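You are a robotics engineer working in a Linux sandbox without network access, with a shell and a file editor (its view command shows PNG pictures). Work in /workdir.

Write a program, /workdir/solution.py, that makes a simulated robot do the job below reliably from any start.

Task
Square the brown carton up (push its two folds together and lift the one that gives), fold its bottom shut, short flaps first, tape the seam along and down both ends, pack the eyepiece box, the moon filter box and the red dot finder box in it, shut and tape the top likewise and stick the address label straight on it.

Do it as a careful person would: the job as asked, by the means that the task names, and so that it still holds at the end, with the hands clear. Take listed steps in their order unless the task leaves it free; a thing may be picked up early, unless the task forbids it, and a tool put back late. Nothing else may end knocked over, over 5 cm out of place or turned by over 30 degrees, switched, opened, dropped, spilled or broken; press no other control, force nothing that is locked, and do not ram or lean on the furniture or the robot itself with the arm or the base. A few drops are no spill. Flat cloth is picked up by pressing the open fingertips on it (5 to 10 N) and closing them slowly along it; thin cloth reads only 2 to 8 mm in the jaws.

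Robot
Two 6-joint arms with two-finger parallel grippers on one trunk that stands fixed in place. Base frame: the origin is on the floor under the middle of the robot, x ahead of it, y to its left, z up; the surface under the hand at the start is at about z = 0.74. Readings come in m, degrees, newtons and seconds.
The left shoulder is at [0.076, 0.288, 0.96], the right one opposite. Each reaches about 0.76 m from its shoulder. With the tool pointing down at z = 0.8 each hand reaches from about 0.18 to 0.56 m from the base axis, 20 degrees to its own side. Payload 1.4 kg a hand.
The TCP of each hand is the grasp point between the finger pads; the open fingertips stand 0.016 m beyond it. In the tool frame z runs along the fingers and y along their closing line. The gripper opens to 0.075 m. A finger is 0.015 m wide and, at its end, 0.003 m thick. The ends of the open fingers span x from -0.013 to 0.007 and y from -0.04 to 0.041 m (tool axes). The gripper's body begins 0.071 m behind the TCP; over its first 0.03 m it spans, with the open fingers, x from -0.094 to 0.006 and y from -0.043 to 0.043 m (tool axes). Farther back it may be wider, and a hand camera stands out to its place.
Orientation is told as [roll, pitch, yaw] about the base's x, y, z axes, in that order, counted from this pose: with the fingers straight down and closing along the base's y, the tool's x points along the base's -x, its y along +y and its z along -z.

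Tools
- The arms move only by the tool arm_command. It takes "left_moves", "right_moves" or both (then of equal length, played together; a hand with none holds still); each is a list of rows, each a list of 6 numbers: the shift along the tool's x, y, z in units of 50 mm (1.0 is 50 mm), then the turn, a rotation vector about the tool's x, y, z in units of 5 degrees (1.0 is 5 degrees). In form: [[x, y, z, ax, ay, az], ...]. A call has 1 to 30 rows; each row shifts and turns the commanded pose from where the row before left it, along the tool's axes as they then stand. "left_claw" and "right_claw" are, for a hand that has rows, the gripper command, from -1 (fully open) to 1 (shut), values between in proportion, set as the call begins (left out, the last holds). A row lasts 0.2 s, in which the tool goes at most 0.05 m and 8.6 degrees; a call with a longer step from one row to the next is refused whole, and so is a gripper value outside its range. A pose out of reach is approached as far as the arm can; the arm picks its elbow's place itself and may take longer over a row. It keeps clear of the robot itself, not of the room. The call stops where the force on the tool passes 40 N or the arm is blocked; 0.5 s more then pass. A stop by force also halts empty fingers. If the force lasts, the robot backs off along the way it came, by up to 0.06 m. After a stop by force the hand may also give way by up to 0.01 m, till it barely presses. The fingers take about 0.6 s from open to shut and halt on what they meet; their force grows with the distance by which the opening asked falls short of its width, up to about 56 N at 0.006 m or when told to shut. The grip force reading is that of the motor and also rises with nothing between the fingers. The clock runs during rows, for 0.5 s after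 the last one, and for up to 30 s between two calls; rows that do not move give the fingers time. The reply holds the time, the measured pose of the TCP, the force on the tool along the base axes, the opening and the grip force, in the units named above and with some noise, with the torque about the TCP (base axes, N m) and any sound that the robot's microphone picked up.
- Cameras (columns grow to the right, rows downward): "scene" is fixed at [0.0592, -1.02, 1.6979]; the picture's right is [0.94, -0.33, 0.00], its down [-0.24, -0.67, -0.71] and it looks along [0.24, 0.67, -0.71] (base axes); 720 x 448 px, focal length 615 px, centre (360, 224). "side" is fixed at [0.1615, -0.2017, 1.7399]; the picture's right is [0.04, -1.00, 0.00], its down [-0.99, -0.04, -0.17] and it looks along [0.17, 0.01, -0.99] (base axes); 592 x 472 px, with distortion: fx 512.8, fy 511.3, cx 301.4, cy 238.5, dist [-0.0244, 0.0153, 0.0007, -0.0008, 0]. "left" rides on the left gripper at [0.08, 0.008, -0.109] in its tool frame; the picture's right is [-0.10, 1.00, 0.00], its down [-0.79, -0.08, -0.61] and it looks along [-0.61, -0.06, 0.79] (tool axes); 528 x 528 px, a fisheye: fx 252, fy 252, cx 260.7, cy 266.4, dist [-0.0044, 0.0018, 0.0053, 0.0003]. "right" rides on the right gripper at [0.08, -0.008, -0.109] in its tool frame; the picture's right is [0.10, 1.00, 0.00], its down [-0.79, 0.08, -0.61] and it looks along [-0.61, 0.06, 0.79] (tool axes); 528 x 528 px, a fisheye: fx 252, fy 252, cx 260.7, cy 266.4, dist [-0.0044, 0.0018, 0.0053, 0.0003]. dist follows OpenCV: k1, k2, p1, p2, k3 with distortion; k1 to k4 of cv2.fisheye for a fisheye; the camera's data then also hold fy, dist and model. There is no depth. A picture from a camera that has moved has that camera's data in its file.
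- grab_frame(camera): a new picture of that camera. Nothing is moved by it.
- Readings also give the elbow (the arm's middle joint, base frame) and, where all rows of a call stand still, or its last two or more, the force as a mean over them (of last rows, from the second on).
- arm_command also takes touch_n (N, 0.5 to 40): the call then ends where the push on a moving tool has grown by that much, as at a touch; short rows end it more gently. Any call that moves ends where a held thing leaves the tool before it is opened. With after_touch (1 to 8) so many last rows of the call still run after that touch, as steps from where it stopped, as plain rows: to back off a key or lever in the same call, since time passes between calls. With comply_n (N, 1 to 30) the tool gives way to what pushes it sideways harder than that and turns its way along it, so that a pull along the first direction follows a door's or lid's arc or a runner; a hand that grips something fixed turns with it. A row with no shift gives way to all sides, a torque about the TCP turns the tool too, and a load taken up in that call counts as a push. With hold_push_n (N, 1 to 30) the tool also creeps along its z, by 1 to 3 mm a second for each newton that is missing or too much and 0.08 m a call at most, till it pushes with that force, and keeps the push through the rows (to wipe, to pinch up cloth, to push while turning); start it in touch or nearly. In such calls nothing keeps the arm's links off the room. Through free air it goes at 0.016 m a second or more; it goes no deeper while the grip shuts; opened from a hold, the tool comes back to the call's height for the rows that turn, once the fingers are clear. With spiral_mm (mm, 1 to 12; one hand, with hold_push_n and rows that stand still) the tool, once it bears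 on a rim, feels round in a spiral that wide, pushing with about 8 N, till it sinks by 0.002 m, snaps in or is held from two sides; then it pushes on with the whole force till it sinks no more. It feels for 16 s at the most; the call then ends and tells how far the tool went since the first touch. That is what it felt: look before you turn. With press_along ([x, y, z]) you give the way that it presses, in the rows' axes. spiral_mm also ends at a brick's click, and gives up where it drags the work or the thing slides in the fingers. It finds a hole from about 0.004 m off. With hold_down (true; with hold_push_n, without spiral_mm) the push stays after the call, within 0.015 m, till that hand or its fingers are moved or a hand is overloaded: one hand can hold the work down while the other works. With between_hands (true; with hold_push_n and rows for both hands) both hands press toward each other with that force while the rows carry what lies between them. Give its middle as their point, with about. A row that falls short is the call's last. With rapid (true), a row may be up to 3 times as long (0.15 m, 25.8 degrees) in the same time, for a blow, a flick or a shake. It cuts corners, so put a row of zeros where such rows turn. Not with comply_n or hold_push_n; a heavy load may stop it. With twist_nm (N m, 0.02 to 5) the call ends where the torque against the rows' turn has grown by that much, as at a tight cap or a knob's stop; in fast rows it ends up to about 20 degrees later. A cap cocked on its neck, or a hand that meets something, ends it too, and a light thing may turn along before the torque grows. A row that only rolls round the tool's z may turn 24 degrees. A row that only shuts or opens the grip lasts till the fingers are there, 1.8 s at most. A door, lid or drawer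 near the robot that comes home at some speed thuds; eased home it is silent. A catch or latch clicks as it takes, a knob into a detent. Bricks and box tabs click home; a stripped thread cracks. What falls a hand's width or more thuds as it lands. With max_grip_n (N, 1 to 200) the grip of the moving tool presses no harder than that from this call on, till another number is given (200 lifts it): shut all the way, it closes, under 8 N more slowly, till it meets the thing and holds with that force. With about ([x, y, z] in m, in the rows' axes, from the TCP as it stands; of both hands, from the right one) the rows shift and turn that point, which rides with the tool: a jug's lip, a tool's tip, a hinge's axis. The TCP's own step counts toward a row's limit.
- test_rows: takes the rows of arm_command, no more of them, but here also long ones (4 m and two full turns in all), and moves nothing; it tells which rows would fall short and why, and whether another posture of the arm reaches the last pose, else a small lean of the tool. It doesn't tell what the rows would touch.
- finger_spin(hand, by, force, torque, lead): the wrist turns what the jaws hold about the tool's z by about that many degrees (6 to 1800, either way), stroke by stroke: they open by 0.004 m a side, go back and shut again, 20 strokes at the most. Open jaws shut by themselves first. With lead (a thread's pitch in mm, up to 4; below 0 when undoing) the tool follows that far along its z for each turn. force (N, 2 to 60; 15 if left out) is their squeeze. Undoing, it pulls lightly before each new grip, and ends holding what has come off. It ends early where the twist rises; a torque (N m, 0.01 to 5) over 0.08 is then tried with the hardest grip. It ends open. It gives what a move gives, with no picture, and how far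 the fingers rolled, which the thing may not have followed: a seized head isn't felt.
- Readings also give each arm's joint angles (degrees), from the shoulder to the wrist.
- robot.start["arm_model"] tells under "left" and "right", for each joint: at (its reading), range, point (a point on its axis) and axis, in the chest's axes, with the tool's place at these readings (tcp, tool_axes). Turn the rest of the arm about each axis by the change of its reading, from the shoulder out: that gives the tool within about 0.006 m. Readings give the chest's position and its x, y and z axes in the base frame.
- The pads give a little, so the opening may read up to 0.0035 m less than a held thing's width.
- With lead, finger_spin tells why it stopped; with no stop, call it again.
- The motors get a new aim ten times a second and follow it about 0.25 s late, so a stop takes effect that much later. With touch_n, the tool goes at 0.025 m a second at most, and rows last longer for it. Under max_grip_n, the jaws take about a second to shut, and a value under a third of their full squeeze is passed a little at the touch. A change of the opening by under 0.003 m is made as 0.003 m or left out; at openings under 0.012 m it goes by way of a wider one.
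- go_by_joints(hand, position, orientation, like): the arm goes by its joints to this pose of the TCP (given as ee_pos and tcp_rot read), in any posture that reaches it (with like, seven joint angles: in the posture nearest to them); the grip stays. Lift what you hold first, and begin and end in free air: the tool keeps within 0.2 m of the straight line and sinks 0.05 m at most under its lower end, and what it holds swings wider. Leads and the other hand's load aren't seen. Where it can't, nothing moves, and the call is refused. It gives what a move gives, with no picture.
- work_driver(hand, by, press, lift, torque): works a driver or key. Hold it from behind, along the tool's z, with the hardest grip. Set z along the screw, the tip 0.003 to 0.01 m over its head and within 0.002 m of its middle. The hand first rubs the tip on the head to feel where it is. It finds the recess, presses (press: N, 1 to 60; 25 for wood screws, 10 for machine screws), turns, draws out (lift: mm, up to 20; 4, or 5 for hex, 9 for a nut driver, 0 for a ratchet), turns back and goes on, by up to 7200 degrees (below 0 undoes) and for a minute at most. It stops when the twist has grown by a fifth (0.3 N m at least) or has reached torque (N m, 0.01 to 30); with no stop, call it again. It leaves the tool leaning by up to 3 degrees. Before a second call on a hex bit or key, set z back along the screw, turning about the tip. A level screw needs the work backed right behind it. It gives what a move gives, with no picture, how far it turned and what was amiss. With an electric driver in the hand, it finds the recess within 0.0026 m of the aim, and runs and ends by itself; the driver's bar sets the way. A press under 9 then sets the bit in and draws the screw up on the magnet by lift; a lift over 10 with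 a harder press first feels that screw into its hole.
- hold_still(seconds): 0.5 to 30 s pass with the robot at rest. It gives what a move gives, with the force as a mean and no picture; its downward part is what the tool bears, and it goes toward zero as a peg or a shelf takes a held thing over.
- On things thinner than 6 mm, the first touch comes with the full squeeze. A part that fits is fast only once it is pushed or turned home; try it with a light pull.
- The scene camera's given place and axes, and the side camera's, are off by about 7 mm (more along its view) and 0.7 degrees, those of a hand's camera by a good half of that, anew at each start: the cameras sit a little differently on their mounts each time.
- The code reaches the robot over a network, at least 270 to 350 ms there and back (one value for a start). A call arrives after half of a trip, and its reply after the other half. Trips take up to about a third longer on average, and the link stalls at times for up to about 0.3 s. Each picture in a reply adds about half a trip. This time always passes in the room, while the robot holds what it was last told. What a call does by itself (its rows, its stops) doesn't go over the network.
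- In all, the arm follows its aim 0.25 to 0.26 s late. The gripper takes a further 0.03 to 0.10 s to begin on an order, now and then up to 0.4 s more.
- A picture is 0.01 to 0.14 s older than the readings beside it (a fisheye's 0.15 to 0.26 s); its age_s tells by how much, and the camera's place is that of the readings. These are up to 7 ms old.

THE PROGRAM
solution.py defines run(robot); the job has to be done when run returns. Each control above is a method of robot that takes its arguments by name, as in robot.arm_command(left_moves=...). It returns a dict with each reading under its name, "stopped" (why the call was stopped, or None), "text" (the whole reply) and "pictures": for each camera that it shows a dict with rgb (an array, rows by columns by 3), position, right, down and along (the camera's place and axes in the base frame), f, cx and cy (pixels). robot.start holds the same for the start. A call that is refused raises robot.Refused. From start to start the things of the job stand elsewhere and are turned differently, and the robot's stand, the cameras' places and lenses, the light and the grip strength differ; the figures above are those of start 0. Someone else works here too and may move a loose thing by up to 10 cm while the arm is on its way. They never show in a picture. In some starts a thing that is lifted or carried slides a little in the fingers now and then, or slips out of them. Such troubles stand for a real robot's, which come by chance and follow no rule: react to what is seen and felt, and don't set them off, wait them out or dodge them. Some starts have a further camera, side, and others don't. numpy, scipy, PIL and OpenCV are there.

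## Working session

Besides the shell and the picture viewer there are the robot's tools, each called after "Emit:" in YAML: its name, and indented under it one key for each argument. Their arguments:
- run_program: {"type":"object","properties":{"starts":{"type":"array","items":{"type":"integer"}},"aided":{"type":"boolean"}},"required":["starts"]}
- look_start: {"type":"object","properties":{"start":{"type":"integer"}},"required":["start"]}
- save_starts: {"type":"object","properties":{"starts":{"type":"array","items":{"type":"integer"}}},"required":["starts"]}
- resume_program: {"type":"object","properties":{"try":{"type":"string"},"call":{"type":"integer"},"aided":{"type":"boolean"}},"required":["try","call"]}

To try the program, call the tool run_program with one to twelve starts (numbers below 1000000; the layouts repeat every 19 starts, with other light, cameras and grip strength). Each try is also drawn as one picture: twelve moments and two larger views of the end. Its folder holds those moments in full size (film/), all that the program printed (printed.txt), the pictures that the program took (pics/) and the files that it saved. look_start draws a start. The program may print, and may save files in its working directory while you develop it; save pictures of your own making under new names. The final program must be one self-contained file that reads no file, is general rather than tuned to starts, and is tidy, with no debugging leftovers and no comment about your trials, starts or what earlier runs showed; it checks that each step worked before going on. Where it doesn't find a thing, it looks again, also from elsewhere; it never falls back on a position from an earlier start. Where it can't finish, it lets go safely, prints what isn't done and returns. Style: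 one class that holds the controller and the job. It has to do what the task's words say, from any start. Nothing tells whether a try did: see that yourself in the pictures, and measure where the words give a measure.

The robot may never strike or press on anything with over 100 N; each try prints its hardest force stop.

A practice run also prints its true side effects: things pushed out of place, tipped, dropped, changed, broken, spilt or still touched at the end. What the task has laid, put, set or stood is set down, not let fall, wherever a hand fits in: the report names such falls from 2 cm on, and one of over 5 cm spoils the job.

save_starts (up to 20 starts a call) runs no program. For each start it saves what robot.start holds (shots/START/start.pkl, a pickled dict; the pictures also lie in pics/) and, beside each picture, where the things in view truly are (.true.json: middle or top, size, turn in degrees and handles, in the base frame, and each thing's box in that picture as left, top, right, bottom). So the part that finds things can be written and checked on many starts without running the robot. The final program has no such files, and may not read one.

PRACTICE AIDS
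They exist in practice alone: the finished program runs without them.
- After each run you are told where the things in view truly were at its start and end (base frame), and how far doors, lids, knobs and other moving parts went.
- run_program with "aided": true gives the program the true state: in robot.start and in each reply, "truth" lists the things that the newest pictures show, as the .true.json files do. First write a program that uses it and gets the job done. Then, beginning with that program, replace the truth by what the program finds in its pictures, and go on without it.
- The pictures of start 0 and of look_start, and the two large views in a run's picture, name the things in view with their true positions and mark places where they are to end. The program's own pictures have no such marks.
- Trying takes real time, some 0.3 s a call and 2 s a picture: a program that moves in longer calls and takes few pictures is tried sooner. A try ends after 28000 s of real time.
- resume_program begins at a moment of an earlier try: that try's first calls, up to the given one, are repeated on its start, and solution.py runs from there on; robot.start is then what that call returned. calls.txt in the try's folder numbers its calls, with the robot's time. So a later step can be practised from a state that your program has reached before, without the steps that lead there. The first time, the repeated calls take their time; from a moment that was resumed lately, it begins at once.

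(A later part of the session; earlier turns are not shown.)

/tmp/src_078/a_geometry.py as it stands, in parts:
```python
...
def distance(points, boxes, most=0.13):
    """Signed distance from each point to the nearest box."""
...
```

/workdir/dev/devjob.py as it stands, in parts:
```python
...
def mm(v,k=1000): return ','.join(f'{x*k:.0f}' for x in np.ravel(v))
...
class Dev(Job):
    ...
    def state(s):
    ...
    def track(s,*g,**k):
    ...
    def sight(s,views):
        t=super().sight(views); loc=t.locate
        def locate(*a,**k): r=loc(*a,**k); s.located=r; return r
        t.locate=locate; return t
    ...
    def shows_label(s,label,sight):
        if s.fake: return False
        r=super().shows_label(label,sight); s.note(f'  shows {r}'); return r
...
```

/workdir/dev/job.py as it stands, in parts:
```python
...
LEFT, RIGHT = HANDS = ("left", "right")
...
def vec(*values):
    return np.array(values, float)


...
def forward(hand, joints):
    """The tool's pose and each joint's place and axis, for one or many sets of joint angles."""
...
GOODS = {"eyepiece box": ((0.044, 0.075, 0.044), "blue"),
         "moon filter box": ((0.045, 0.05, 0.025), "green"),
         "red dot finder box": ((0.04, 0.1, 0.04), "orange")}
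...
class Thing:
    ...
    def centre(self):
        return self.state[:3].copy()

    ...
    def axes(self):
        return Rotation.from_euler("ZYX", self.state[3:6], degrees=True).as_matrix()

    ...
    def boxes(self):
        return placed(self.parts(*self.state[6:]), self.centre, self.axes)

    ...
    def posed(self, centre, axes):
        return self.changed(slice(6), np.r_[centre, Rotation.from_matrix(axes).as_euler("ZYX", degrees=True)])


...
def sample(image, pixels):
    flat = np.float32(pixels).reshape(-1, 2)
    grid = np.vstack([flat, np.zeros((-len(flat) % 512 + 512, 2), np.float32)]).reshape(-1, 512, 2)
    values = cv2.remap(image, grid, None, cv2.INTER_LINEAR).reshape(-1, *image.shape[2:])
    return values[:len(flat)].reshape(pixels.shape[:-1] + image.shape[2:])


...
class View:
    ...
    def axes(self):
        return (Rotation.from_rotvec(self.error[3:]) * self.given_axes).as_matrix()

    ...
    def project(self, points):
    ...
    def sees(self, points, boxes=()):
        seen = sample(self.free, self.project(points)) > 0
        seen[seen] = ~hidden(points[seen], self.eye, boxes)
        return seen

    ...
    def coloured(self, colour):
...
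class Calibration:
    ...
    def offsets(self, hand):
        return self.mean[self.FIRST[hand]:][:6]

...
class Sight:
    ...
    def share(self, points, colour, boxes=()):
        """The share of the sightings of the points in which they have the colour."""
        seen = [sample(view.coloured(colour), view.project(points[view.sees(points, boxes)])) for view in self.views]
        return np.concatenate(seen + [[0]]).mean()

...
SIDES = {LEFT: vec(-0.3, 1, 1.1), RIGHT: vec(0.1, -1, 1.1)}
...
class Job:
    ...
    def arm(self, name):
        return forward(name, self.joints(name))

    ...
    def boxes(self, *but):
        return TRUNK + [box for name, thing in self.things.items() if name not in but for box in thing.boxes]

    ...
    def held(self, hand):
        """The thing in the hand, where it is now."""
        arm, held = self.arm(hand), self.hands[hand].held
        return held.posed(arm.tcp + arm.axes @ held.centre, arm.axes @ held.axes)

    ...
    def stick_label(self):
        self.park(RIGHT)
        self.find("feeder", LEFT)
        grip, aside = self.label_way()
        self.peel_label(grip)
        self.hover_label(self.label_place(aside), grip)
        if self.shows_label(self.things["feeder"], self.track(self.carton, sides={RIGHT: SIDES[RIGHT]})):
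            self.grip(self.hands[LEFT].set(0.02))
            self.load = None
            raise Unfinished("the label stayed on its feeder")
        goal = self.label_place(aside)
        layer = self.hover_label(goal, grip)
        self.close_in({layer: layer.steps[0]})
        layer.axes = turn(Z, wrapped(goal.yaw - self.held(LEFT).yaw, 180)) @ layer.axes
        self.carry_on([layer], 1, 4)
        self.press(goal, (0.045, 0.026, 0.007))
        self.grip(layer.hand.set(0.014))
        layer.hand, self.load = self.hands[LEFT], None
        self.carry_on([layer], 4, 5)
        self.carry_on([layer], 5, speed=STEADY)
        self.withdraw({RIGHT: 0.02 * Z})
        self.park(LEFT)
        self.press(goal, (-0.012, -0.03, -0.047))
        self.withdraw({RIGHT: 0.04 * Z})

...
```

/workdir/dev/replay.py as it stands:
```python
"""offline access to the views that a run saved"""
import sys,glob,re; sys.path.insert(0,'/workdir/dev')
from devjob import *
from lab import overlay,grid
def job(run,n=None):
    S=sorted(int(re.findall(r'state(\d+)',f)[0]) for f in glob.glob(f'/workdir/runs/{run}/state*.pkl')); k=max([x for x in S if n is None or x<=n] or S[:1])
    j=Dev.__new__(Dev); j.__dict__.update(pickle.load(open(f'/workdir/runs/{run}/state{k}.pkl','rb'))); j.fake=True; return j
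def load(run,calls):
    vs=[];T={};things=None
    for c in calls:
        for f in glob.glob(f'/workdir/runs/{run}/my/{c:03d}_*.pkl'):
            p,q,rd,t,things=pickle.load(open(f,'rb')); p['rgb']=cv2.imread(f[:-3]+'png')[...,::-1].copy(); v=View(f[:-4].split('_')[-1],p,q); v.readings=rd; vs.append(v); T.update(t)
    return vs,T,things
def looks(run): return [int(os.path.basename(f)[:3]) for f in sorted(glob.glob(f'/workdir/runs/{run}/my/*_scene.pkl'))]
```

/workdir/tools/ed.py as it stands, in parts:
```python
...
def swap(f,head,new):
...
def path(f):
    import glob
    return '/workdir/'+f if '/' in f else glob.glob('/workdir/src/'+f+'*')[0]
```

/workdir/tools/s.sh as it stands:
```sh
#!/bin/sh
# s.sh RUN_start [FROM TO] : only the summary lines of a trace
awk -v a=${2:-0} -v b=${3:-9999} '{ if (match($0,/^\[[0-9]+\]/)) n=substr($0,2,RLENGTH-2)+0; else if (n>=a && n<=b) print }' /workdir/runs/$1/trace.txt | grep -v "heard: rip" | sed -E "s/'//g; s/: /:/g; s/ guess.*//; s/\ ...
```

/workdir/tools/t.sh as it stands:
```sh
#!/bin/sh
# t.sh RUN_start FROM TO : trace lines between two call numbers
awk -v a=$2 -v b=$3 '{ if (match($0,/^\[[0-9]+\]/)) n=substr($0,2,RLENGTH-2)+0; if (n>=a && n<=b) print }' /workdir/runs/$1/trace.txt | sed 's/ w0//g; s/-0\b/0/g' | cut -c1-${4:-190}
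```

View /workdir/v/m.png

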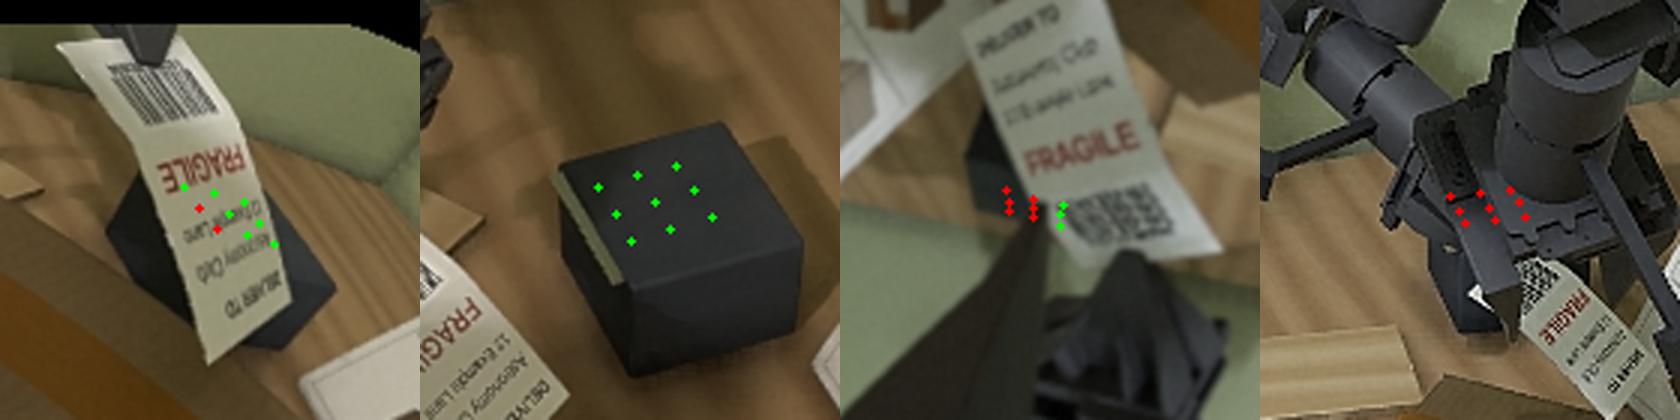

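```bash
cd /workdir; cat dev/devjob.py | head -120; ls runs | tail -50 | tr '\n' ' '; tools/s.sh 079_start127 540 570
```

```text
"""Development wrapper: logging, saved views, checkpoints."""
import sys, os, pickle, time, json, resource
sys.path.insert(0,'/workdir/dev')
from job import *
np.set_printoptions(precision=3,suppress=True,linewidth=200)
def mm(v,k=1000): return ','.join(f'{x*k:.0f}' for x in np.ravel(v))
import ctypes,fcntl,gc
LIBC=ctypes.CDLL(None); HELD=[]
def release():
    LIBC.malloc_trim(0)
    while HELD: HELD.pop().close()
def acquire():
    fs=[open(f'/tmp/lock{i}','w') for i in range(3)]
    for f in fs:
        try: fcntl.flock(f,fcntl.LOCK_EX|fcntl.LOCK_NB); HELD.append(f); return
        except OSError: pass
    f=fs[os.getpid()%3]; fcntl.flock(f,fcntl.LOCK_EX); HELD.append(f)
class Dev(Job):
    def __init__(s,robot):
        s.fake=type(robot).__name__=='Fake'; s.n=0; s.T={}; s.last={}; s.t0=time.process_time(); s.w0=time.time(); s.stage=None; s.scores=[]
        s.resumed=robot.start.get('time',1)>0.01 and os.path.exists('/workdir/dev/resume.txt')
        if s.resumed:
            tr,n=open('/workdir/dev/resume.txt').read().split(); s.__dict__.update(pickle.load(open(f'/workdir/runs/{tr}/state{n}.pkl','rb'))); s.robot=robot; s.last={}
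            s.fake=type(robot).__name__=='Fake'; s.t0=time.process_time(); s.w0=time.time()
            if 'left_ee_pos' in robot.start: s.reading=robot.start
            [s.__dict__.setdefault(k,v) for k,v in dict(load=None,begun=(),failed=(),packed=[],best_stations={},fallen=set()).items()]
        else: super().__init__(robot)
        s.absorb(s.reading); s.changes()
    def absorb(s,r):
        s.seen=[]
        for t in r.get('truth') or []: k=t['name'].replace('brown carton ',''); s.T[k]=t; s.seen.append(k)
    def call(s,control,**k):
        if not s.fake: release()
        if control=='arm_command' and s.__dict__.pop('looked',0): gc.collect()
        if control=='grab_frame': s.looked=1
        try: r=super().call(control,**k)
        finally:
            if not s.fake and control=='grab_frame' and k['camera']=='scene' and s.n<20: acquire()
        s.n+=1; s.absorb(r)
        if not s.fake:
            with open('log.pkl','ab') as f: pickle.dump((s.n,control,dict(s.aim),{k:v for k,v in r.items() if k!='pictures'}),f)
            if control=='arm_command':
                s.note(s.state(),False)
                for l in r['text'].split('\n'):
                    if not l.startswith(('time','left_','right_','chest','left joints allow','right joints allow','stops so far')): s.note('     > '+l[:200],'rip' not in l)
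        return r
    def note(s,txt,show=True):
        if show and (s.fake or txt.startswith(('UNFIN','CRASH','  label'))): print(txt)
        if not s.fake:
            with open('trace.txt','a') as f: f.write(txt+'\n')
    def caller(s):
        f=sys._getframe(1); o=[]
        while f: o.append(f.f_code.co_name); f=f.f_back
        return [n for n in o if n not in('caller','state','call','move','follow','carry_on','<genexpr>','withdraw','begin','approach','<dictcomp>')][0][:6]
    def state(s):
        o=f'[{s.n}] {s.reading["time"]:.0f} {s.caller()}'
        for h in HANDS:
            a=s.arm(h); e=forward(h,s.read_joints(h)).tcp-forward(h,s.aim[h]).tcp
            o+=f' |{h[0]} {mm(a.tcp)} e{mm(e)} F{mm(s.reading[h+"_force"],1)} w{s.reading[h+"_grip_width"]*1000:.0f}'
        for h in HANDS:
            H=s.hands[h].held; nm=H and (H.parts is gun_parts and 'red tape gun' or H.colour is None and 'address label' or [k for k,v in GOODS.items() if v[1]==H.colour][:1] and [k for k,v in GOODS.items() if v[1]==H.colour][0])
            if nm and nm in s.seen:
                a=s.arm(h); t=s.T[nm]; o+=' held '+mm((vec(*t['centre'])-a.tcp)@a.axes-H.centre)
                if 'handles' in t: o+=' hd '+mm((vec(*t['handles'][0])-a.tcp)@a.axes-H.centre-H.axes@vec(-.093,-.018,0))
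        return o+' '+s.changes()
    def changes(s):
        o=[]
        for k in s.seen:
            t=s.T[k]
            if k in('inside','back wall') or 'centre' not in t: continue
            v=(round(t['now']),) if 'now' in t else (*[round(x*1000) for x in t['centre']],round(t.get('yaw',0)),t.get('tilt',0))
            n='W' if k.endswith('wall') else (k[0]+k.split()[1][0].upper() if 'now' in t else {'brown carton':'C','red tape gun':'G'}.get(k,k[:5]))
            key=n if n=='W' else k
            if key not in s.last: s.last[key]=v
            if max(abs(a-b) for a,b in zip(v,s.last[key]))>1: o.append(n+'='+','.join(map(str,v))); s.last[key]=v
        return ' '.join(o)
    def view(s,camera):
        v=super().view(camera)
        if not s.fake:
            os.makedirs('my',exist_ok=True); p=dict(s.reading['pictures'][camera]); cv2.imwrite(f'my/{s.n:03d}_{camera}.png',p.pop('rgb')[...,::-1])
            pickle.dump((p,v.joints,v.readings,{k:s.T[k] for k in s.seen},s.things),open(f'my/{s.n:03d}_{camera}.pkl','wb'))
        return v
    def mark(s,stage):
        s.stage=stage; s.note(f'== {s.n} {stage} t={s.reading["time"]:.0f} cpu={time.process_time()-s.t0:.0f} wall={time.time()-s.w0:.0f} mem={resource.getrusage(0).ru_maxrss//1024}/{rss()}')
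        s.save()
    def save(s):
        import ctypes; ctypes.CDLL('libc.so.6').malloc_trim(0)
        if s.fake and isinstance(s.stage,int): os.makedirs('/tmp/dry',exist_ok=True); pickle.dump(s,open(f'/tmp/dry/{s.robot.n}_{s.stage}.pkl','wb'))
        if not s.fake: pickle.dump({k:({a:b for a,b in v.items() if a!='pictures'} if k=='reading' else v) for k,v in s.__dict__.items() if k not in('robot','located')},open(f'state{s.n}.pkl','wb'))
    def truth_carton(s):
        """centre, yaw and angles from the aided truth"""
        T=s.T; g=lambda k:vec(*T[k]['centre']); c=(g('brown carton')+g('back wall'))/2
        return c,T['brown carton']['yaw'],T['left wall']['now']
    def track(s,*g,**k):
        if s.fake:
            s.carton=g[0]; s.look(g[0].centre+.03*Z,k.get('sides',SIDES),k.get('away',.21)); return
        s.scores=[]
        try: return super().track(*g,**k)
        finally:
            try:
                c,yaw,W=s.truth_carton(); t=s.carton; fl={k[0]+k.split()[1][0].upper():round(v['now']) for k,v in s.T.items() if 'flap' in k and abs(v['now'])>4}
                s.note(f'  track {s.n} sc{mm(s.scores,100)} at {mm(t.centre)} y{t.yaw:.0f} err {mm(t.centre-c)} y{wrapped(t.yaw-yaw,180):.1f} W{t.state[6]:.0f}/{W:.0f} fl {mm(t.state[7:11],1)} {fl} guess {mm(t.centre-g[0].centre)} y{t.yaw-g[0].yaw:.0f}')
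            except Exception as e: s.note(f'  track ? {e!r}')
            s.save()
    def find(s,name,hand):
        if s.fake: s.look(s.things[name].centre,{hand:SIDES[hand]},.17); return
        try: super().find(name,hand)
        finally: s.cmp('find',name); s.save()
    def aim_at(s,name,reach):
        if s.fake: s.settle({reach:reach.steps[0]}); return s.things[name]
        r=None
        try: r=super().aim_at(name,reach); return r
        finally: s.cmp(f'stayed {r is not None}',name,f' aim {mm((s.located[0].centre-s.things[name].centre)[:2])} y{s.located[0].yaw-s.things[name].yaw:.0f}')
    def stow(s,name):
        if s.fake:
            s.find(name,LEFT); s.lower_in(name); s.track(s.carton,sides={LEFT:Z}); s.packed.append(ZERO); del s.things[name]; return
        try: super().stow(name)
        finally:
            c,yaw,W=s.truth_carton(); A=turn(Z,s.carton.yaw+wrapped(yaw-s.carton.yaw,180)); t=s.T[name]
074_start0 074_start1 074_start12 074_start2 074_start7 074_start8 075_start115 075_start117 075_start118 075_start119 075_start120 075_start121 075_start123 075_start124 076_start125 076_start127 076_start128 076_start129 076_start130 076_start132 077_start125 077_start127 077_start128 077_start129 077_start134 077_start140 078_start127 078_start128 078_start129 078_start133 078_start135 078_start136 078_start137 078_start138 078_start139 078_start141 078_start142 078_start143 079_start127 079_start128 079_start135 079_start136 079_start141 079_start144 079_start145 079_start146 079_start147 079_start148 079_start149 079_start150  find 545 gun sc56 at 471,-502,769 y-1 err -1,-2,0 y-0.1
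== 545 14 t=1046 
 545 park r0.8/t27a-150c78
 find 549 feed sc81 at 564,108,815 y-90 err 0,-2,0 y-0.1
 549 peel_l l3.7/t66a-106c-14
 stayed True 554 feed sc82 at 564,108,815 y-90 err 0,-2,0 y-0.1 aim -0,-2 y0
 558 hover_ l0.3/t66a-106c-14
 track 562 sc55 at 379,-89,793 y125 err -1,-0,1 y0.2 W93/87 fl 90,90,89,90 {lB:90, fB:90, bB:90, lT:94, fT:90, rB:90, bT:90, rT:90
 shows True
 let go at 563
 track 568 sc50,50 at 379,-89,793 y125 err -1,-0,1 y0.2 W93/87 fl 91,90,85,90 {lB:90, fB:90, bB:90, lT:94, fT:90, rB:90, bT:90, rT
 568 park r0.4/t36a-168c66
```

```bash
cd /workdir; sed -n 120,200p dev/devjob.py; cat > /tmp/a.py <<'E'
import sys; sys.path.insert(0,'/workdir/dev')
from replay import *
for f in sorted(glob.glob('runs/07[5-9]_*/trace.txt')):
    L=open(f).read().split('\n'); run=f.split('/')[1]
    for i,l in enumerate(L):
        if l.startswith('  shows'):
            n=int(L[i-1].split()[1])
            vs,T,things=load(run,(n-1,n))
            if not vs: continue
            j=job(run,n); j.things=things
            s=Job.sight(j,vs); H,q=vs[0].readings[LEFT]; arm=forward(LEFT,q+j.calibration.offsets(LEFT)); held=H.held.posed(arm.tcp+arm.axes@H.held.centre,arm.axes@H.held.axes)
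            o=[]
            for label in (things['feeder'],held):
                spots = label.centre + vec(*itertools.product((-0.02, 0, 0.02), (-0.015, 0, 0.015), [0.001])) @ label.axes.T
                o.append(f"{s.share(spots,'white',j.boxes('feeder','carton')):.2f} "+str([(int(v.sees(spots).sum()),int(sample(v.coloured('white'),v.project(spots[v.sees(spots)])).sum())) for v in s.views]))
            print(run,l,o)
            break
E
python /tmp/a.py
```

```text
            c,yaw,W=s.truth_carton(); A=turn(Z,s.carton.yaw+wrapped(yaw-s.carton.yaw,180)); t=s.T[name]
            s.note(f"  stowed {s.n} {name[:3]} sc{s.located[1]*100:.0f} seen {mm(s.packed[-1][:2]) if s.packed else ''} true {mm(((vec(*t['centre'])-c)@A)[:2])} z{(t['centre'][2]-TABLE)*1000:.0f} y{wrapped(t['yaw']-yaw,90):.0f} t{t.get('tilt',0)}")
    def cmp(s,what,name,more=''):
        t=s.things[name]; T=s.T.get({'gun':'red tape gun','feeder':'address label'}.get(name,name))
        s.note(f'  {what} {s.n} {name[:4]} sc{s.located[1]*100:.0f} at {mm(t.centre)} y{t.yaw:.0f}'+(f' err {mm(t.centre-T["centre"])} y{wrapped(t.yaw-T["yaw"],180):.1f}' if T else '')+more)
    def grip(s,hand,*a):
        r=super().grip(hand,*a)
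        if s.fake and hand.held: s.reading[hand.name+'_grip_width']=r=hand.width
        return r
    def check_hold(s):
        if not s.fake: super().check_hold()
    def find_carton(s,*a):
        r=super().find_carton(*a); s.scores.append(r[1]); return r
    def sight(s,views):
        t=super().sight(views); loc=t.locate
        def locate(*a,**k): r=loc(*a,**k); s.located=r; return r
        t.locate=locate; return t
    def taped(s):
        if s.fake: s.track(s.carton); return True
        red=Sight.redder; L=[]
        def spy(*a): L.append(red(*a)); return 1
        Sight.redder=spy; c=s.carton
        try: super().taped()
        finally: Sight.redder=red
        s.note('  taped '+mm(L,100)); return min(L)>.2
    def shows_label(s,label,sight):
        if s.fake: return False
        r=super().shows_label(label,sight); s.note(f'  shows {r}'); return r
    def check_label(s):
        if s.fake: return
        try: super().check_label()
        finally:
            t=s.T['address label'] if 'address label' in s.T else None; l,sc=s.located
            s.note(f'  label sc{sc:.2f} skew {wrapped(l.yaw-s.carton.yaw-90,180):.1f} at {mm((l.centre-s.carton.centre)@s.carton.axes)}'+(f' true skew {wrapped(t["yaw"]-s.T["brown carton"]["yaw"]-90,180):.1f} z{mm(t["foot_top_z"])}' if t else ''))
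    def survey(s):
        if s.fake:
            s.things.update(pickle.load(open('/workdir/dev/layouts.pkl','rb'))[s.robot.n%19]); c=s.things['sign'].centre+vec(-.385,.63,0)
            s.things.update(table=Thing(table_parts,c),wall=Thing(wall_parts,c)); return
        try: super().survey()
        finally:
            o='  survey'
            for k,n in(('eyepiece box',)*2,('gun','red tape gun'),('feeder','address label')):
                if n in s.T and k in s.things: o+=f' {k[:3]} {mm(s.things[k].centre[:2]-s.T[n]["centre"][:2])} y{wrapped(s.things[k].yaw-s.T[n]["yaw"],180):.0f}'
            if 'carton' in s.things: o+=f' car {mm((s.carton.centre-s.truth_carton()[0])[:2])} sign {mm(s.things["sign"].centre[:2])}'
            s.note(o)
    def inject(s,what):
        if s.fake or not os.path.exists('/workdir/dev/inject.json'): return False
        key=(what,s.stage); done=s.__dict__.setdefault('injected',set())
        if what in json.load(open('/workdir/dev/inject.json')).get(os.getcwd().split('start')[-1],'') and key not in done: done.add(key); s.note('INJECT '+what); return True
    def fold_short_flaps(s):
        if s.inject('spread'): s.bring_to_station(); s.spread()
        super().fold_short_flaps()
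    def bring_within_reach(s,end):
        if s.inject('shift'): s.shift(s.carton.changed(slice(4),s.carton.state[:4]+(-.02 if s.carton.centre[0]>.42 else .02,-.02,0,8)))
        super().bring_within_reach(end)
    def shift(s,t):
        s.note(f"  shift from {mm(s.carton.centre)} y{s.carton.yaw:.0f}"); super().shift(t)
    def begin(s,*reaches):
        d=lambda r:'-' if r.axes is None else f'{r.hand.name[0]}{r.cost:.1f}/t{np.degrees(np.arccos(-r.axes[2,2])):.0f}a{np.degrees(np.arctan2(-r.axes[1,2],-r.axes[0,2])):.0f}c{np.degrees(np.arctan2(r.axes[1,0],r.axes[0,0])):.0f}'
        s.note(f'  {s.n} {s.caller()} '+' '.join(map(d,reaches)),99>max(r.cost for r in reaches)>(4 if s.fake else 7))
        super().begin(*reaches)
    def face(s,*a):
        n=s.n; super().face(*a)
        if s.n==n: s.note(f'UNFIN no look {n} {s.caller()}')
    def follow(s,steps,*a,**k):
        if s.fake: steps={r:[x._replace(force=ZERO) for x in (p[:1] if s.caller()=='push_f' and len(p)==2 else p)] for r,p in steps.items()}
        return super().follow(steps,*a,**k)
    def go(s,first=None,last=99):
        """steps by index, from the one after the saved stage"""
        S=s.steps(); first=(s.stage+1 if isinstance(s.stage,int) else 0) if first is None else first
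        for i in range(first,min(last+1,len(S))):
            try:
                if not s.do(*S[i]): s.note(f'UNFINISHED {i} {S[i][0]}'); return False
            except Exception as e:
                import traceback; s.note(traceback.format_exc(),False); s.note(f'CRASH {i}: {e!r} at '+' < '.join(f'{f.name}:{f.lineno}' for f in traceback.extract_tb(e.__traceback__)[::-1][:4])); return False
            s.mark(i)
        return True
    def let_go(s):
        e=sys.exc_info()[1]; s.note(f'  let go at {s.n}',False)
        if not s.fake: print('   at',s.n)
        if s.fake: raise KeyError('dry')
075_start117   shows False ['0.00 [(9, 0), (9, 0)]', '0.90 [(9, 8), (6, 6)]']
075_start118   shows False ['0.00 [(9, 0), (1, 0)]', '0.71 [(9, 6), (9, 7)]']
075_start119   shows False ['0.00 [(9, 0), (9, 0)]', '0.76 [(9, 5), (9, 9)]']
075_start123   shows False ['0.00 [(9, 0), (0, 0)]', '0.90 [(9, 9), (5, 4)]']
075_start124   shows False ['0.00 [(9, 0), (0, 0)]', '0.93 [(9, 9), (5, 5)]']
076_start130   shows False ['0.00 [(9, 0), (9, 0)]', '0.94 [(9, 9), (8, 8)]']
076_start132   shows False ['0.00 [(9, 0), (0, 0)]', '0.84 [(9, 7), (9, 9)]']
077_start125   shows False ['0.00 [(6, 0), (9, 0)]', '0.73 [(9, 5), (9, 8)]']
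077_start134   shows False ['0.00 [(0, 0), (9, 0)]', '0.95 [(9, 9), (9, 9)]']
077_start140   shows False ['0.00 [(9, 0), (0, 0)]', '0.89 [(9, 8), (9, 9)]']
078_start129   shows False ['0.00 [(3, 0), (2, 0)]', '0.95 [(9, 9), (9, 9)]']
078_start133   shows False ['0.00 [(9, 0), (0, 0)]', '0.95 [(9, 9), (9, 9)]']
078_start137   shows False ['0.00 [(9, 0), (0, 0)]', '0.93 [(9, 9), (5, 5)]']
078_start138   shows False ['0.00 [(9, 0), (9, 0)]', '0.68 [(9, 5), (9, 8)]']
078_start139   shows False ['0.07 [(9, 0), (4, 1)]', '0.65 [(9, 4), (7, 6)]']
078_start142   shows False ['0.00 [(9, 0), (9, 0)]', '0.86 [(1, 1), (5, 5)]']
079_start127   shows True ['0.29 [(4, 4), (9, 0)]', '0.76 [(7, 4), (9, 9)]']
079_start128   shows False ['0.00 [(7, 0), (0, 0)]', '0.75 [(9, 6), (9, 8)]']
079_start135   shows True ['0.35 [(4, 1), (0, 0)]', '0.85 [(9, 7), (5, 5)]']
079_start144   shows False ['0.28 [(9, 5), (9, 0)]', '0.76 [(7, 5), (9, 8)]']
079_start145   shows False ['0.00 [(9, 0), (8, 0)]', '0.87 [(9, 8), (5, 5)]']
079_start146   shows False ['0.00 [(9, 0), (9, 0)]', '0.95 [(9, 9), (9, 9)]']
079_start149   shows False ['0.00 [(9, 0), (0, 0)]', '0.94 [(9, 9), (8, 7)]']
079_start150   shows False ['0.00 [(9, 0), (0, 0)]', '0.95 [(9, 9), (9, 9)]']
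```

```bash
cd /workdir; cp -r src /tmp/src_079; python - <<'E'
import sys; sys.path.insert(0,'tools'); from ed import *
swap('g','def shows_label','''    def label_stayed(self, sight):
        """Whether the label shows on its feeder more than in the fingers."""
        spots = vec(*itertools.product((-0.02, 0, 0.02), (-0.015, 0, 0.015), [0.001]))
        on_feeder, in_fingers = (sight.share(label.centre + spots @ label.axes.T, "white", self.boxes("feeder", "carton"))
                                 for label in (self.things["feeder"], self.held(LEFT)))
        return on_feeder > in_fingers
''')
sub('g','''if self.shows_label(self.things["feeder"], self.track(self.carton, sides={RIGHT: SIDES[RIGHT]})):''','''if self.label_stayed(self.track(self.carton, sides={RIGHT: SIDES[RIGHT]})):''')
sub('dev/devjob.py','''    def shows_label(s,label,sight):
        if s.fake: return False
        r=super().shows_label(label,sight);''','''    def label_stayed(s,sight):
        if s.fake: return False
        r=super().label_stayed(sight);''')
E
grep -n "stow\|restage\|take\b" runs/079_start147/trace.txt | head -5; tools/s.sh 079_start147 270 330; cat runs/079_start147/printed.txt | head -30
```

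```text
12:  20 take r1.2/t0a-180c180
16:[25] 50 take |l 327,261,1030 e2,-1,1 F0,-0,0 w75 |r 276,-457,776 e4,-1,4 F-0,-0,1 w56 
19:[28] 55 take |l 327,261,1030 e1,-1,1 F1,-0,0 w75 |r 274,-456,823 e-16,4,-11 F0,-0,-6 w22 held 2,-1,1 hd 3,-1,-0 G=358,-440,826,-1,1
200:  175 take r6.5/t10a-180c-0
204:[180] 383 take |l 328,261,1030 e1,-3,-0 F1,-1,0 w0 |r 319,-561,776 e1,-3,3 F0,-0,0 w56 
 find 272 eyep sc77 at 378,159,771 y-2 err 2,-4,0 y-0.1
 272 park r0.5/t36a-153c120
 273 take l7.5/t30a90c90
 stayed True 277 eyep sc70 at 378,159,771 y-2 err 2,-4,0 y-0.1 aim 2,2 y1
 > stopped in row 3 (left hand):the force on the tool passed its limit at 45 N (the readings are from after the stop); the command
 > stopped in row 8 (left hand):the force on the tool passed its limit at 45 N (the readings are from after the stop); the command
 stowed 281 eye sc70 seen true 238,-129 z31 y-27 t0
 let go at 281
 track 288 sc62 at 366,-105,793 y115 err 6,2,1 y-0.4 W93/87 fl 3,-0,0,-3 {lB:90, fB:90, bB:90, rB:90}
 find 291 eyep sc76 at 378,162,771 y-2 err 2,-1,0 y-0.2
 291 park r0.5/t36a-153c107
 292 take l12.5/t45a90c90
 stayed True 296 eyep sc75 at 378,162,771 y-2 err 2,-1,0 y-0.2 aim 2,-1 y2
 stowed 300 eye sc75 seen true 238,-129 z31 y-27 t0
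 let go at 300
 track 305 sc66 at 365,-107,793 y115 err 5,0,1 y-0.0 W93/87 fl 2,-0,1,-2 {lB:90, fB:90, bB:90, rB:90}
 find 308 eyep sc74 at 379,162,771 y-2 err 3,-1,0 y0.3
 308 park r0.5/t36a-153c107
 309 take l15.1/t15a90c90
 stayed True 313 eyep sc70 at 379,162,771 y-2 err 3,-1,0 y0.3 aim 1,-1 y1
 > stopped in row 3 (left hand):the force on the tool passed its limit at 44 N (the readings are from after the stop); the command
 > stopped in row 8 (left hand):the force on the tool passed its limit at 45 N (the readings are from after the stop); the command
 stowed 317 eye sc70 seen true 238,-129 z31 y-27 t0
 let go at 317
 track 324 sc61 at 365,-106,793 y115 err 5,1,1 y0.1 W93/87 fl 2,0,1,-2 {lB:90, fB:90, bB:90, rB:90}
 find 327 eyep sc77 at 378,162,771 y-2 err 2,-1,0 y0.0
 327 park r0.5/t36a-153c107
 328 take l16.7/t30a-90c90
Trying to pack the eyepiece box: a hand did not get to its place.
   at 281
Trying to pack the eyepiece box: a hand did not get to its place.
   at 300
Trying to pack the eyepiece box: a hand did not get to its place.
   at 317
Trying to pack the eyepiece box: a hand did not get to its place.
   at 338
Trying to pack the eyepiece box: a hand did not get to its place.
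   at 355
Trying to pack the eyepiece box: a hand did not get to its place.
   at 373
Trying to pack the eyepiece box: a hand did not get to its place.
   at 391
UNFINISHED 8 pack the eyepiece box
stage 7 calls 392 cpu 231 wall 1176
```

```bash
cd /workdir; tools/t.sh 079_start147 274 282 170; tools/t.sh 079_start147 297 301 170;  tools/t.sh 079_start147 314 317 170; tools/t.sh 079_start147 333 338 170; ls runs/079_start147/film | tr '\n' ' '; python - <<'E'
import sys; sys.path.insert(0,'/workdir/dev')
from replay import *
vs,T,things=load('079_start147',(276,277))
for k,t in things.items(): print(k,t.state[:9])
for k,t in T.items():
    if 'flap' not in k and 'wall' not in k: print(k,{a:b for a,b in t.items() if a in('centre','size','yaw','top')})
cv2.imwrite('v/m.png',np.hstack([cv2.resize(v.rgb,None,fx=700/v.rgb.shape[0],fy=700/v.rgb.shape[0]) for v in vs])[...,::-1])
E
```

```text
[274] 615 travel |l 379,179,856 e1,1,-1 F2,0,-1 w66 |r 328,-399,1030 e-3,5,-4 F-1,0,0 w44 
[275] 616 close_ |l 379,178,856 e0,1,-1 F1,1,0 w66 |r 328,-399,1030 e-3,5,-4 F0,0,0 w44 
  stayed True 277 eyep sc70 at 378,159,771 y-2 err 2,-4,0 y0.1 aim 2,2 y1
[278] 619 take |l 382,179,831 e5,-2,26 F-5,3,19 w65 |r 328,-399,1030 e-3,4,-4 F1,0,-1 w44 
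[279] 620 close_ |l 381,178,830 e5,-3,37 F-7,5,25 w65 |r 329,-399,1030 e-3,4,-4 F0,0,0 w44 
[280] 621 close_ |l 378,178,832 e3,-5,66 F0,-1,2 w66 |r 329,-399,1030 e-3,5,-4 F0,1,0 w44 
     > stopped in row 3 (left hand): the force on the tool passed its limit at 45 N (the readings are from after the stop); the commanded pose is now the measured one
[281] 624 close_ |l 379,178,832 e3,-4,70 F0,2,0 w66 |r 329,-399,1030 e0,0,0 F1,1,1 w44 
     > stopped in row 8 (left hand): the force on the tool passed its limit at 45 N (the readings are from after the stop); the commanded pose is now the measured one
  stowed 281 eye sc70 seen  true 238,-129 z31 y-27 t0
  let go at 281
[282] 625 let_go |l 380,190,877 e-1,0,-11 F-1,1,0 w66 |r 317,-406,1080 e-1,0,-2 F-1,2,-3 w44 
[297] 647 take |l 402,175,827 e25,-3,22 F-1,2,8 w66 |r 330,-401,1031 e-1,3,-3 F0,0,-1 w44 
[298] 648 close_ |l 412,168,824 e36,-10,31 F1,0,8 w66 |r 330,-401,1031 e-1,3,-3 F0,0,-1 w44 
[299] 650 close_ |l 407,164,818 e55,-24,44 F1,0,14 w66 |r 330,-401,1031 e-1,3,-3 F0,0,-1 w44 
[300] 651 close_ |l 410,175,816 e65,-25,50 F0,-2,15 w66 |r 330,-401,1031 e-1,3,-3 F0,0,-1 w44 
  stowed 300 eye sc75 seen  true 238,-129 z31 y-27 t0
  let go at 300
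[301] 653 let_go |l 408,190,862 e-2,-1,-6 F-1,0,-1 w66 |r 320,-405,1081 e-1,1,-2 F-1,2,-2 w44 
[314] 671 take |l 383,178,830 e7,-3,26 F-5,0,17 w65 |r 331,-400,1030 e0,3,-4 F0,-1,1 w44 
[315] 673 close_ |l 383,178,830 e7,-3,37 F-6,2,24 w65 |r 331,-400,1030 e0,3,-4 F0,0,0 w44 
[316] 674 close_ |l 380,180,831 e7,-4,65 F0,0,2 w66 |r 331,-400,1030 e0,4,-4 F0,0,0 w44 
     > stopped in row 3 (left hand): the force on the tool passed its limit at 44 N (the readings are from after the stop); the commanded pose is now the measured one
[317] 676 close_ |l 377,182,831 e4,-1,69 F-1,-1,3 w66 |r 331,-400,1030 e0,0,0 F1,1,-1 w44 
     > stopped in row 8 (left hand): the force on the tool passed its limit at 45 N (the readings are from after the stop); the commanded pose is now the measured one
  stowed 317 eye sc70 seen  true 238,-129 z31 y-27 t0
  let go at 317
[335] 704 take |l 385,136,831 e8,-1,19 F-1,2,6 w66 |r 332,-402,1032 e0,2,-2 F0,0,0 w44 
[336] 706 close_ |l 389,132,830 e13,-5,30 F-4,4,12 w66 |r 332,-402,1032 e0,2,-2 F0,0,-1 w44 
[337] 707 close_ |l 390,132,827 e21,-13,48 F-5,6,16 w65 |r 332,-401,1033 e0,2,-2 F0,0,0 w44 addre=464,160,817,-90,0
[338] 708 close_ |l 389,133,824 e28,-18,54 F-4,6,19 w66 |r 332,-402,1033 e0,2,-2 F-1,0,-1 w44 addre=464,160,819,-90,0
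  stowed 338 eye sc69 seen  true 238,-129 z31 y-27 t0
  let go at 338
00_0s.png 01_55s.png 02_118s.png 03_238s.png 04_333s.png 05_429s.png 06_578s.png 07_632s.png 08_661s.png 09_719s.png 10_758s.png 11_792s.png table [0.164 0.496 0.74  0.    0.    0.   ]
wall [0.164 0.496 0.74  0.    0.    0.   ]
eyepiece box [ 0.378  0.159  0.771 -2.119  0.     0.     0.044  0.075  0.044]
moon filter box [ 0.309  0.165  0.761 -2.762  0.     0.     0.045  0.05   0.025]
red dot finder box [ 0.239  0.167  0.769 -2.155  0.     0.     0.04   0.1    0.04 ]
board [ 0.308  0.164  0.744 -2.446  0.     0.     0.19   0.12   0.009]
feeder [  0.466   0.159   0.815 -90.2     0.      0.   ]
sign [ 0.545 -0.14   0.74  -0.305  0.     0.   ]
carton [  0.359  -0.111   0.793 114.694   0.      0.     92.822   0.423  -0.043]
gun [ 0.358 -0.529  0.769 14.301  0.     0.   ]
brown carton {'centre': [0.428, -0.071, 0.792], 'size': [0.21, 0.101, 0.004], 'yaw': -65.0}
eyepiece box {'centre': [0.376, 0.163, 0.771], 'size': [0.044, 0.075, 0.044], 'yaw': 178.0}
inside {'top': [0.359, -0.104, 0.748], 'size': [0.198, 0.138], 'yaw': -65.0}
moon filter box {'centre': [0.306, 0.165, 0.761], 'size': [0.045, 0.05, 0.025], 'yaw': 178.0}
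red dot finder box {'centre': [0.236, 0.168, 0.769], 'size': [0.04, 0.1, 0.04], 'yaw': 178.0}
address label {'centre': [0.464, 0.16, 0.815], 'size': [0.076, 0.114, 0.0], 'yaw': -90.0}
goods board {'centre': [0.306, 0.165, 0.744], 'size': [0.19, 0.12, 0.009], 'yaw': 178.0}
label feeder {'centre': [0.49, 0.16, 0.777], 'size': [0.12, 0.118, 0.075], 'yaw': -90.0}
red tape gun {'centre': [0.355, -0.529, 0.769], 'size': [0.307, 0.125, 0.058], 'yaw': 15.0}
```

View /workdir/v/m.png

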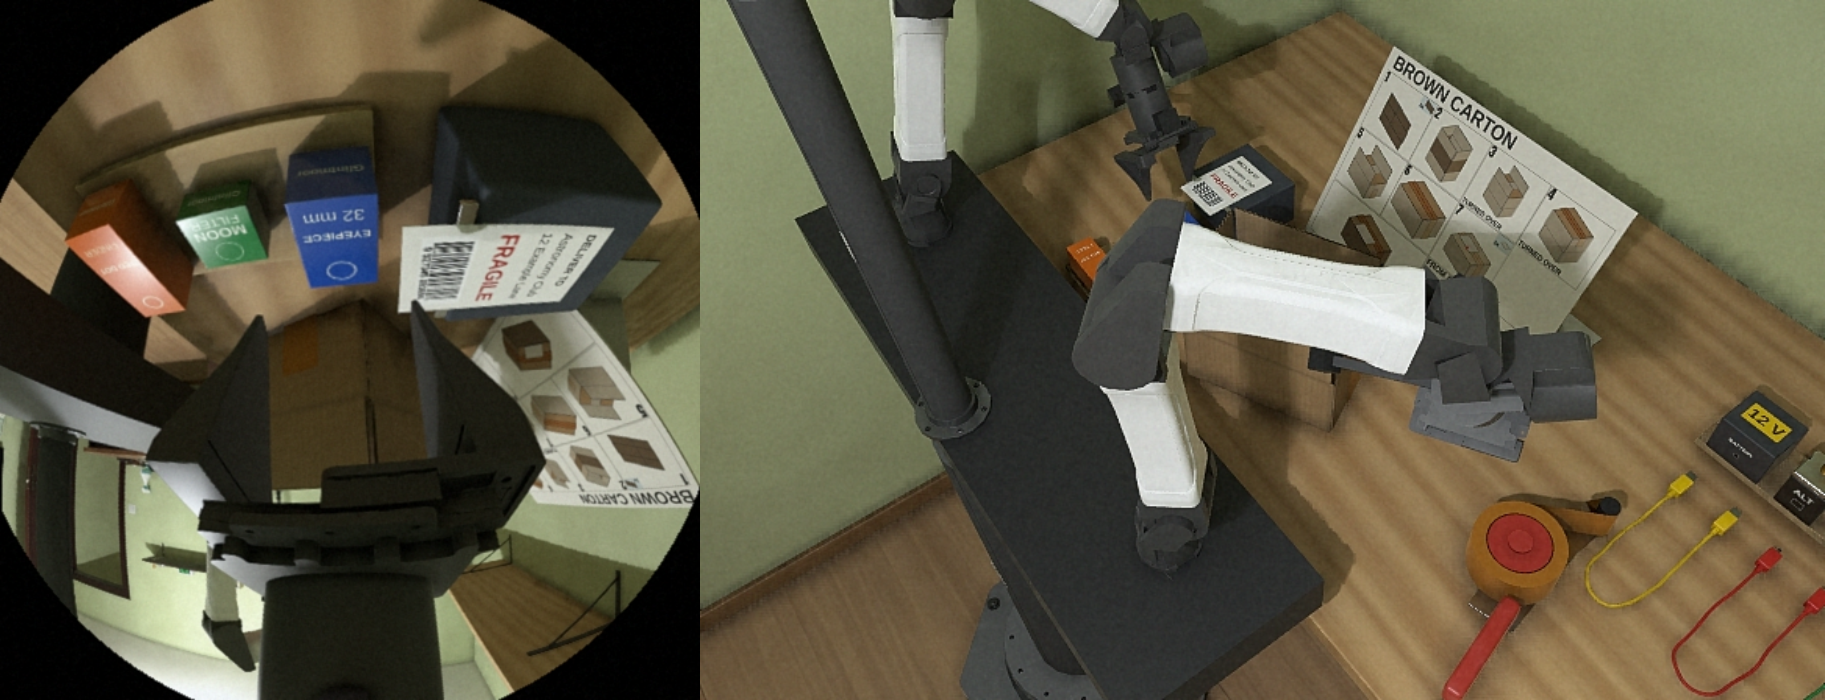

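```bash
cd /workdir; for r in runs/*_start14 runs/*_start128 runs/*_start147; do [ -f $r/trace.txt ] && { echo $r; grep -A7 -E "^  [0-9]+ take l" $r/trace.txt | grep -E "take l|^\[[0-9]+\] [0-9]+ (take|close_|grip)" | sed 's/|r.*F[-0-9,]* w[0-9]*//' | head -9 | cut -c1-110; }; done 2>/dev/null | tail -60; grep -n -A28 "def hand_spheres" src/a_geometry.py; python - <<'E'
import sys; sys.path.insert(0,'/workdir/dev')
from devjob import *
L=pickle.load(open('/workdir/dev/layouts.pkl','rb'))
for k in range(19):
    t=L[k]; print(k,[ (n[:3],round(1000*distance(t[n].points*(X+Y)+.815*Z,t['feeder'].boxes).min())) for n in GOODS], mm(t['eyepiece box'].centre[:2]), round(t['eyepiece box'].yaw), mm(t['feeder'].centre[:2]), round(t['feeder'].yaw))
E
```

```text
runs/076_start128
runs/077_start128
runs/078_start128
  284 take l6.8/t30a90c90
[286] 630 close_ |l 374,177,857 e-3,1,-0 F2,1,1 w56  
[287] 631 close_ |l 376,177,858 e-7,2,3 F-2,1,1 w56  
[290] 634 take |l 382,177,831 e2,-4,28 F-5,3,15 w56  
[291] 635 close_ |l 382,177,830 e3,-5,39 F-7,6,25 w55  
[292] 637 close_ |l 377,177,831 e0,-8,68 F-0,0,1 w56  
runs/079_start128
  308 take l7.5/t30a90c90
[310] 683 close_ |l 377,175,854 e-1,-1,-4 F1,0,-1 w65  
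[311] 684 close_ |l 376,177,857 e-5,0,-7 F1,-1,-1 w65  
[312] 685 close_ |l 379,175,860 e-2,1,-1 F-1,-0,0 w65  
[315] 688 take |l 382,179,831 e4,-4,27 F-5,3,19 w64  
[316] 689 close_ |l 382,179,830 e4,-4,38 F-9,6,24 w64  
  329 take l11.4/t45a90c90
[331] 712 close_ |l 377,182,857 e1,-1,4 F-0,0,1 w65  
[334] 715 take |l 397,177,827 e22,-2,22 F0,3,8 w65  
runs/079_start147
  273 take l7.5/t30a90c90
[275] 616 close_ |l 379,178,856 e0,1,-1 F1,1,0 w66  
[278] 619 take |l 382,179,831 e5,-2,26 F-5,3,19 w65  
[279] 620 close_ |l 381,178,830 e5,-3,37 F-7,5,25 w65  
[280] 621 close_ |l 378,178,832 e3,-5,66 F-0,-1,2 w66  
  292 take l12.5/t45a90c90
[294] 644 close_ |l 377,181,857 e0,0,4 F-0,-0,0 w66  
[297] 647 take |l 402,175,827 e25,-3,22 F-1,2,8 w66  
[298] 648 close_ |l 412,168,824 e36,-10,31 F1,0,8 w66  
173:def hand_spheres(hand, width):
174-    """Spheres (x, y, z, radius; tool frame) that fill the fingers, the gripper's body and the camera."""
175-    spheres = []
176-    for depth, count in ((0.08, 2), (0.18, 3), (0.3, 3), (0.45, 4), (0.62, 4), (0.8, 5), (1.0, 5)):
177-        radius = 0.0015 + 0.0115 * depth
178-        for x, side in itertools.product(np.linspace(0.007 - radius, -0.007 - 0.080 * depth ** 1.25, count), (-1, 1)):
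179-            spheres.append((x, side * (width / 2 + radius), 0.0145 - 0.0725 * depth, min(radius, 0.013 + 0.05 * x)))
180-    spheres += [(x, y, -0.074, 0.014) for x in np.linspace(-0.008, -0.081, 4) for y in np.linspace(-0.034, 0.034, 4)]
181-    spheres += [(-0.044, 0, z, 0.03) for z in (-0.1, -0.135, -0.17)]
182-    spheres += [(x, 0.008 * SIDE[hand], -0.113, 0.011) for x in np.linspace(0.005, 0.065, 6)]
183-    return vec(*spheres, (0.088, 0.008 * SIDE[hand], -0.117, 0.019))
184-
185-
186-def arm_spheres(hand, joints, tool):
187-    """Centres and radii of spheres that fill the whole arm, with the given ones on its tool."""
188-    arm = forward(hand, joints)
189-    base, shoulder, elbow, wrist, head, _ = np.moveaxis(arm.pivots, -2, 0)
190-    across, outward = arm.spindles[..., 1, :], SIDE[hand] * arm.spindles[..., 4, :]
191-    knee = elbow + 0.058 * cross(unit(wrist - elbow), across) + 0.014 * unit(wrist - elbow)
192-    hinge = (elbow + knee) / 2 + 0.02 * unit(wrist - elbow)
193-    links = [(head + 0.045 * outward, head + 0.072 * outward, 2, 0.034), (wrist, head + 0.05 * outward, 2, 0.036),
194-             (knee, wrist, 7, 0.04), (hinge - 0.04 * across, hinge + 0.04 * across, 2, 0.05), (shoulder, elbow, 6, 0.045),
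195-             (base - 0.045 * Z, base - 0.09 * Z, 2, 0.055)]
196-    centres = [start[..., None, :] + np.arange(count)[:, None] / (count - 1) * (end - start)[..., None, :] for start, end, count, _ in links]
197-    radii = [np.full(count, radius) for _, _, count, radius in links]
198-    carried = arm.tcp[..., None, :] + tool[:, :3] @ np.swapaxes(arm.axes, -1, -2)
199-    return np.concatenate([carried] + centres, -2), np.concatenate([tool[:, 3]] + radii)
200-
201-
0 [('eye', 20), ('moo', 72), ('red', 126)] 395,116 -128 515,108 -92
1 [('eye', 71), ('moo', 84), ('red', 102)] 487,23 121 626,132 -101
2 [('eye', 35), ('moo', 98), ('red', 130)] 427,162 168 543,246 -101
3 [('eye', 98), ('moo', 106), ('red', 85)] 328,115 93 514,210 -90
4 [('eye', 103), ('moo', 66), ('red', 37)] 439,325 -99 564,160 -90
5 [('eye', 32), ('moo', 84), ('red', 130)] 453,121 122 590,117 -75
6 [('eye', 43), ('moo', 113), ('red', 130)] 384,72 167 514,110 -90
7 [('eye', 113), ('moo', 94), ('red', 58)] 462,297 -101 611,138 -60
8 [('eye', 62), ('moo', 130), ('red', 130)] 428,209 -180 564,110 -90
9 [('eye', 130), ('moo', 114), ('red', 46)] 359,240 -53 596,121 -103
10 [('eye', 118), ('moo', 125), ('red', 100)] 350,173 -86 564,110 -90
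11 [('eye', 30), ('moo', 100), ('red', 130)] 490,174 156 611,180 -111
12 [('eye', 59), ('moo', 60), ('red', 55)] 433,285 -84 587,248 -96
13 [('eye', 79), ('moo', 99), ('red', 130)] 452,251 -148 564,110 -90
14 [('eye', 8), ('moo', 78), ('red', 130)] 376,163 178 464,160 -90
15 [('eye', 129), ('moo', 93), ('red', 42)] 279,-9 77 464,139 -77
16 [('eye', 110), ('moo', 81), ('red', 52)] 425,363 -100 566,200 -81
17 [('eye', 27), ('moo', 95), ('red', 130)] 393,140 -153 514,110 -90
18 [('eye', 125), ('moo', 76), ('red', 9)] 271,162 39 493,209 -94
```

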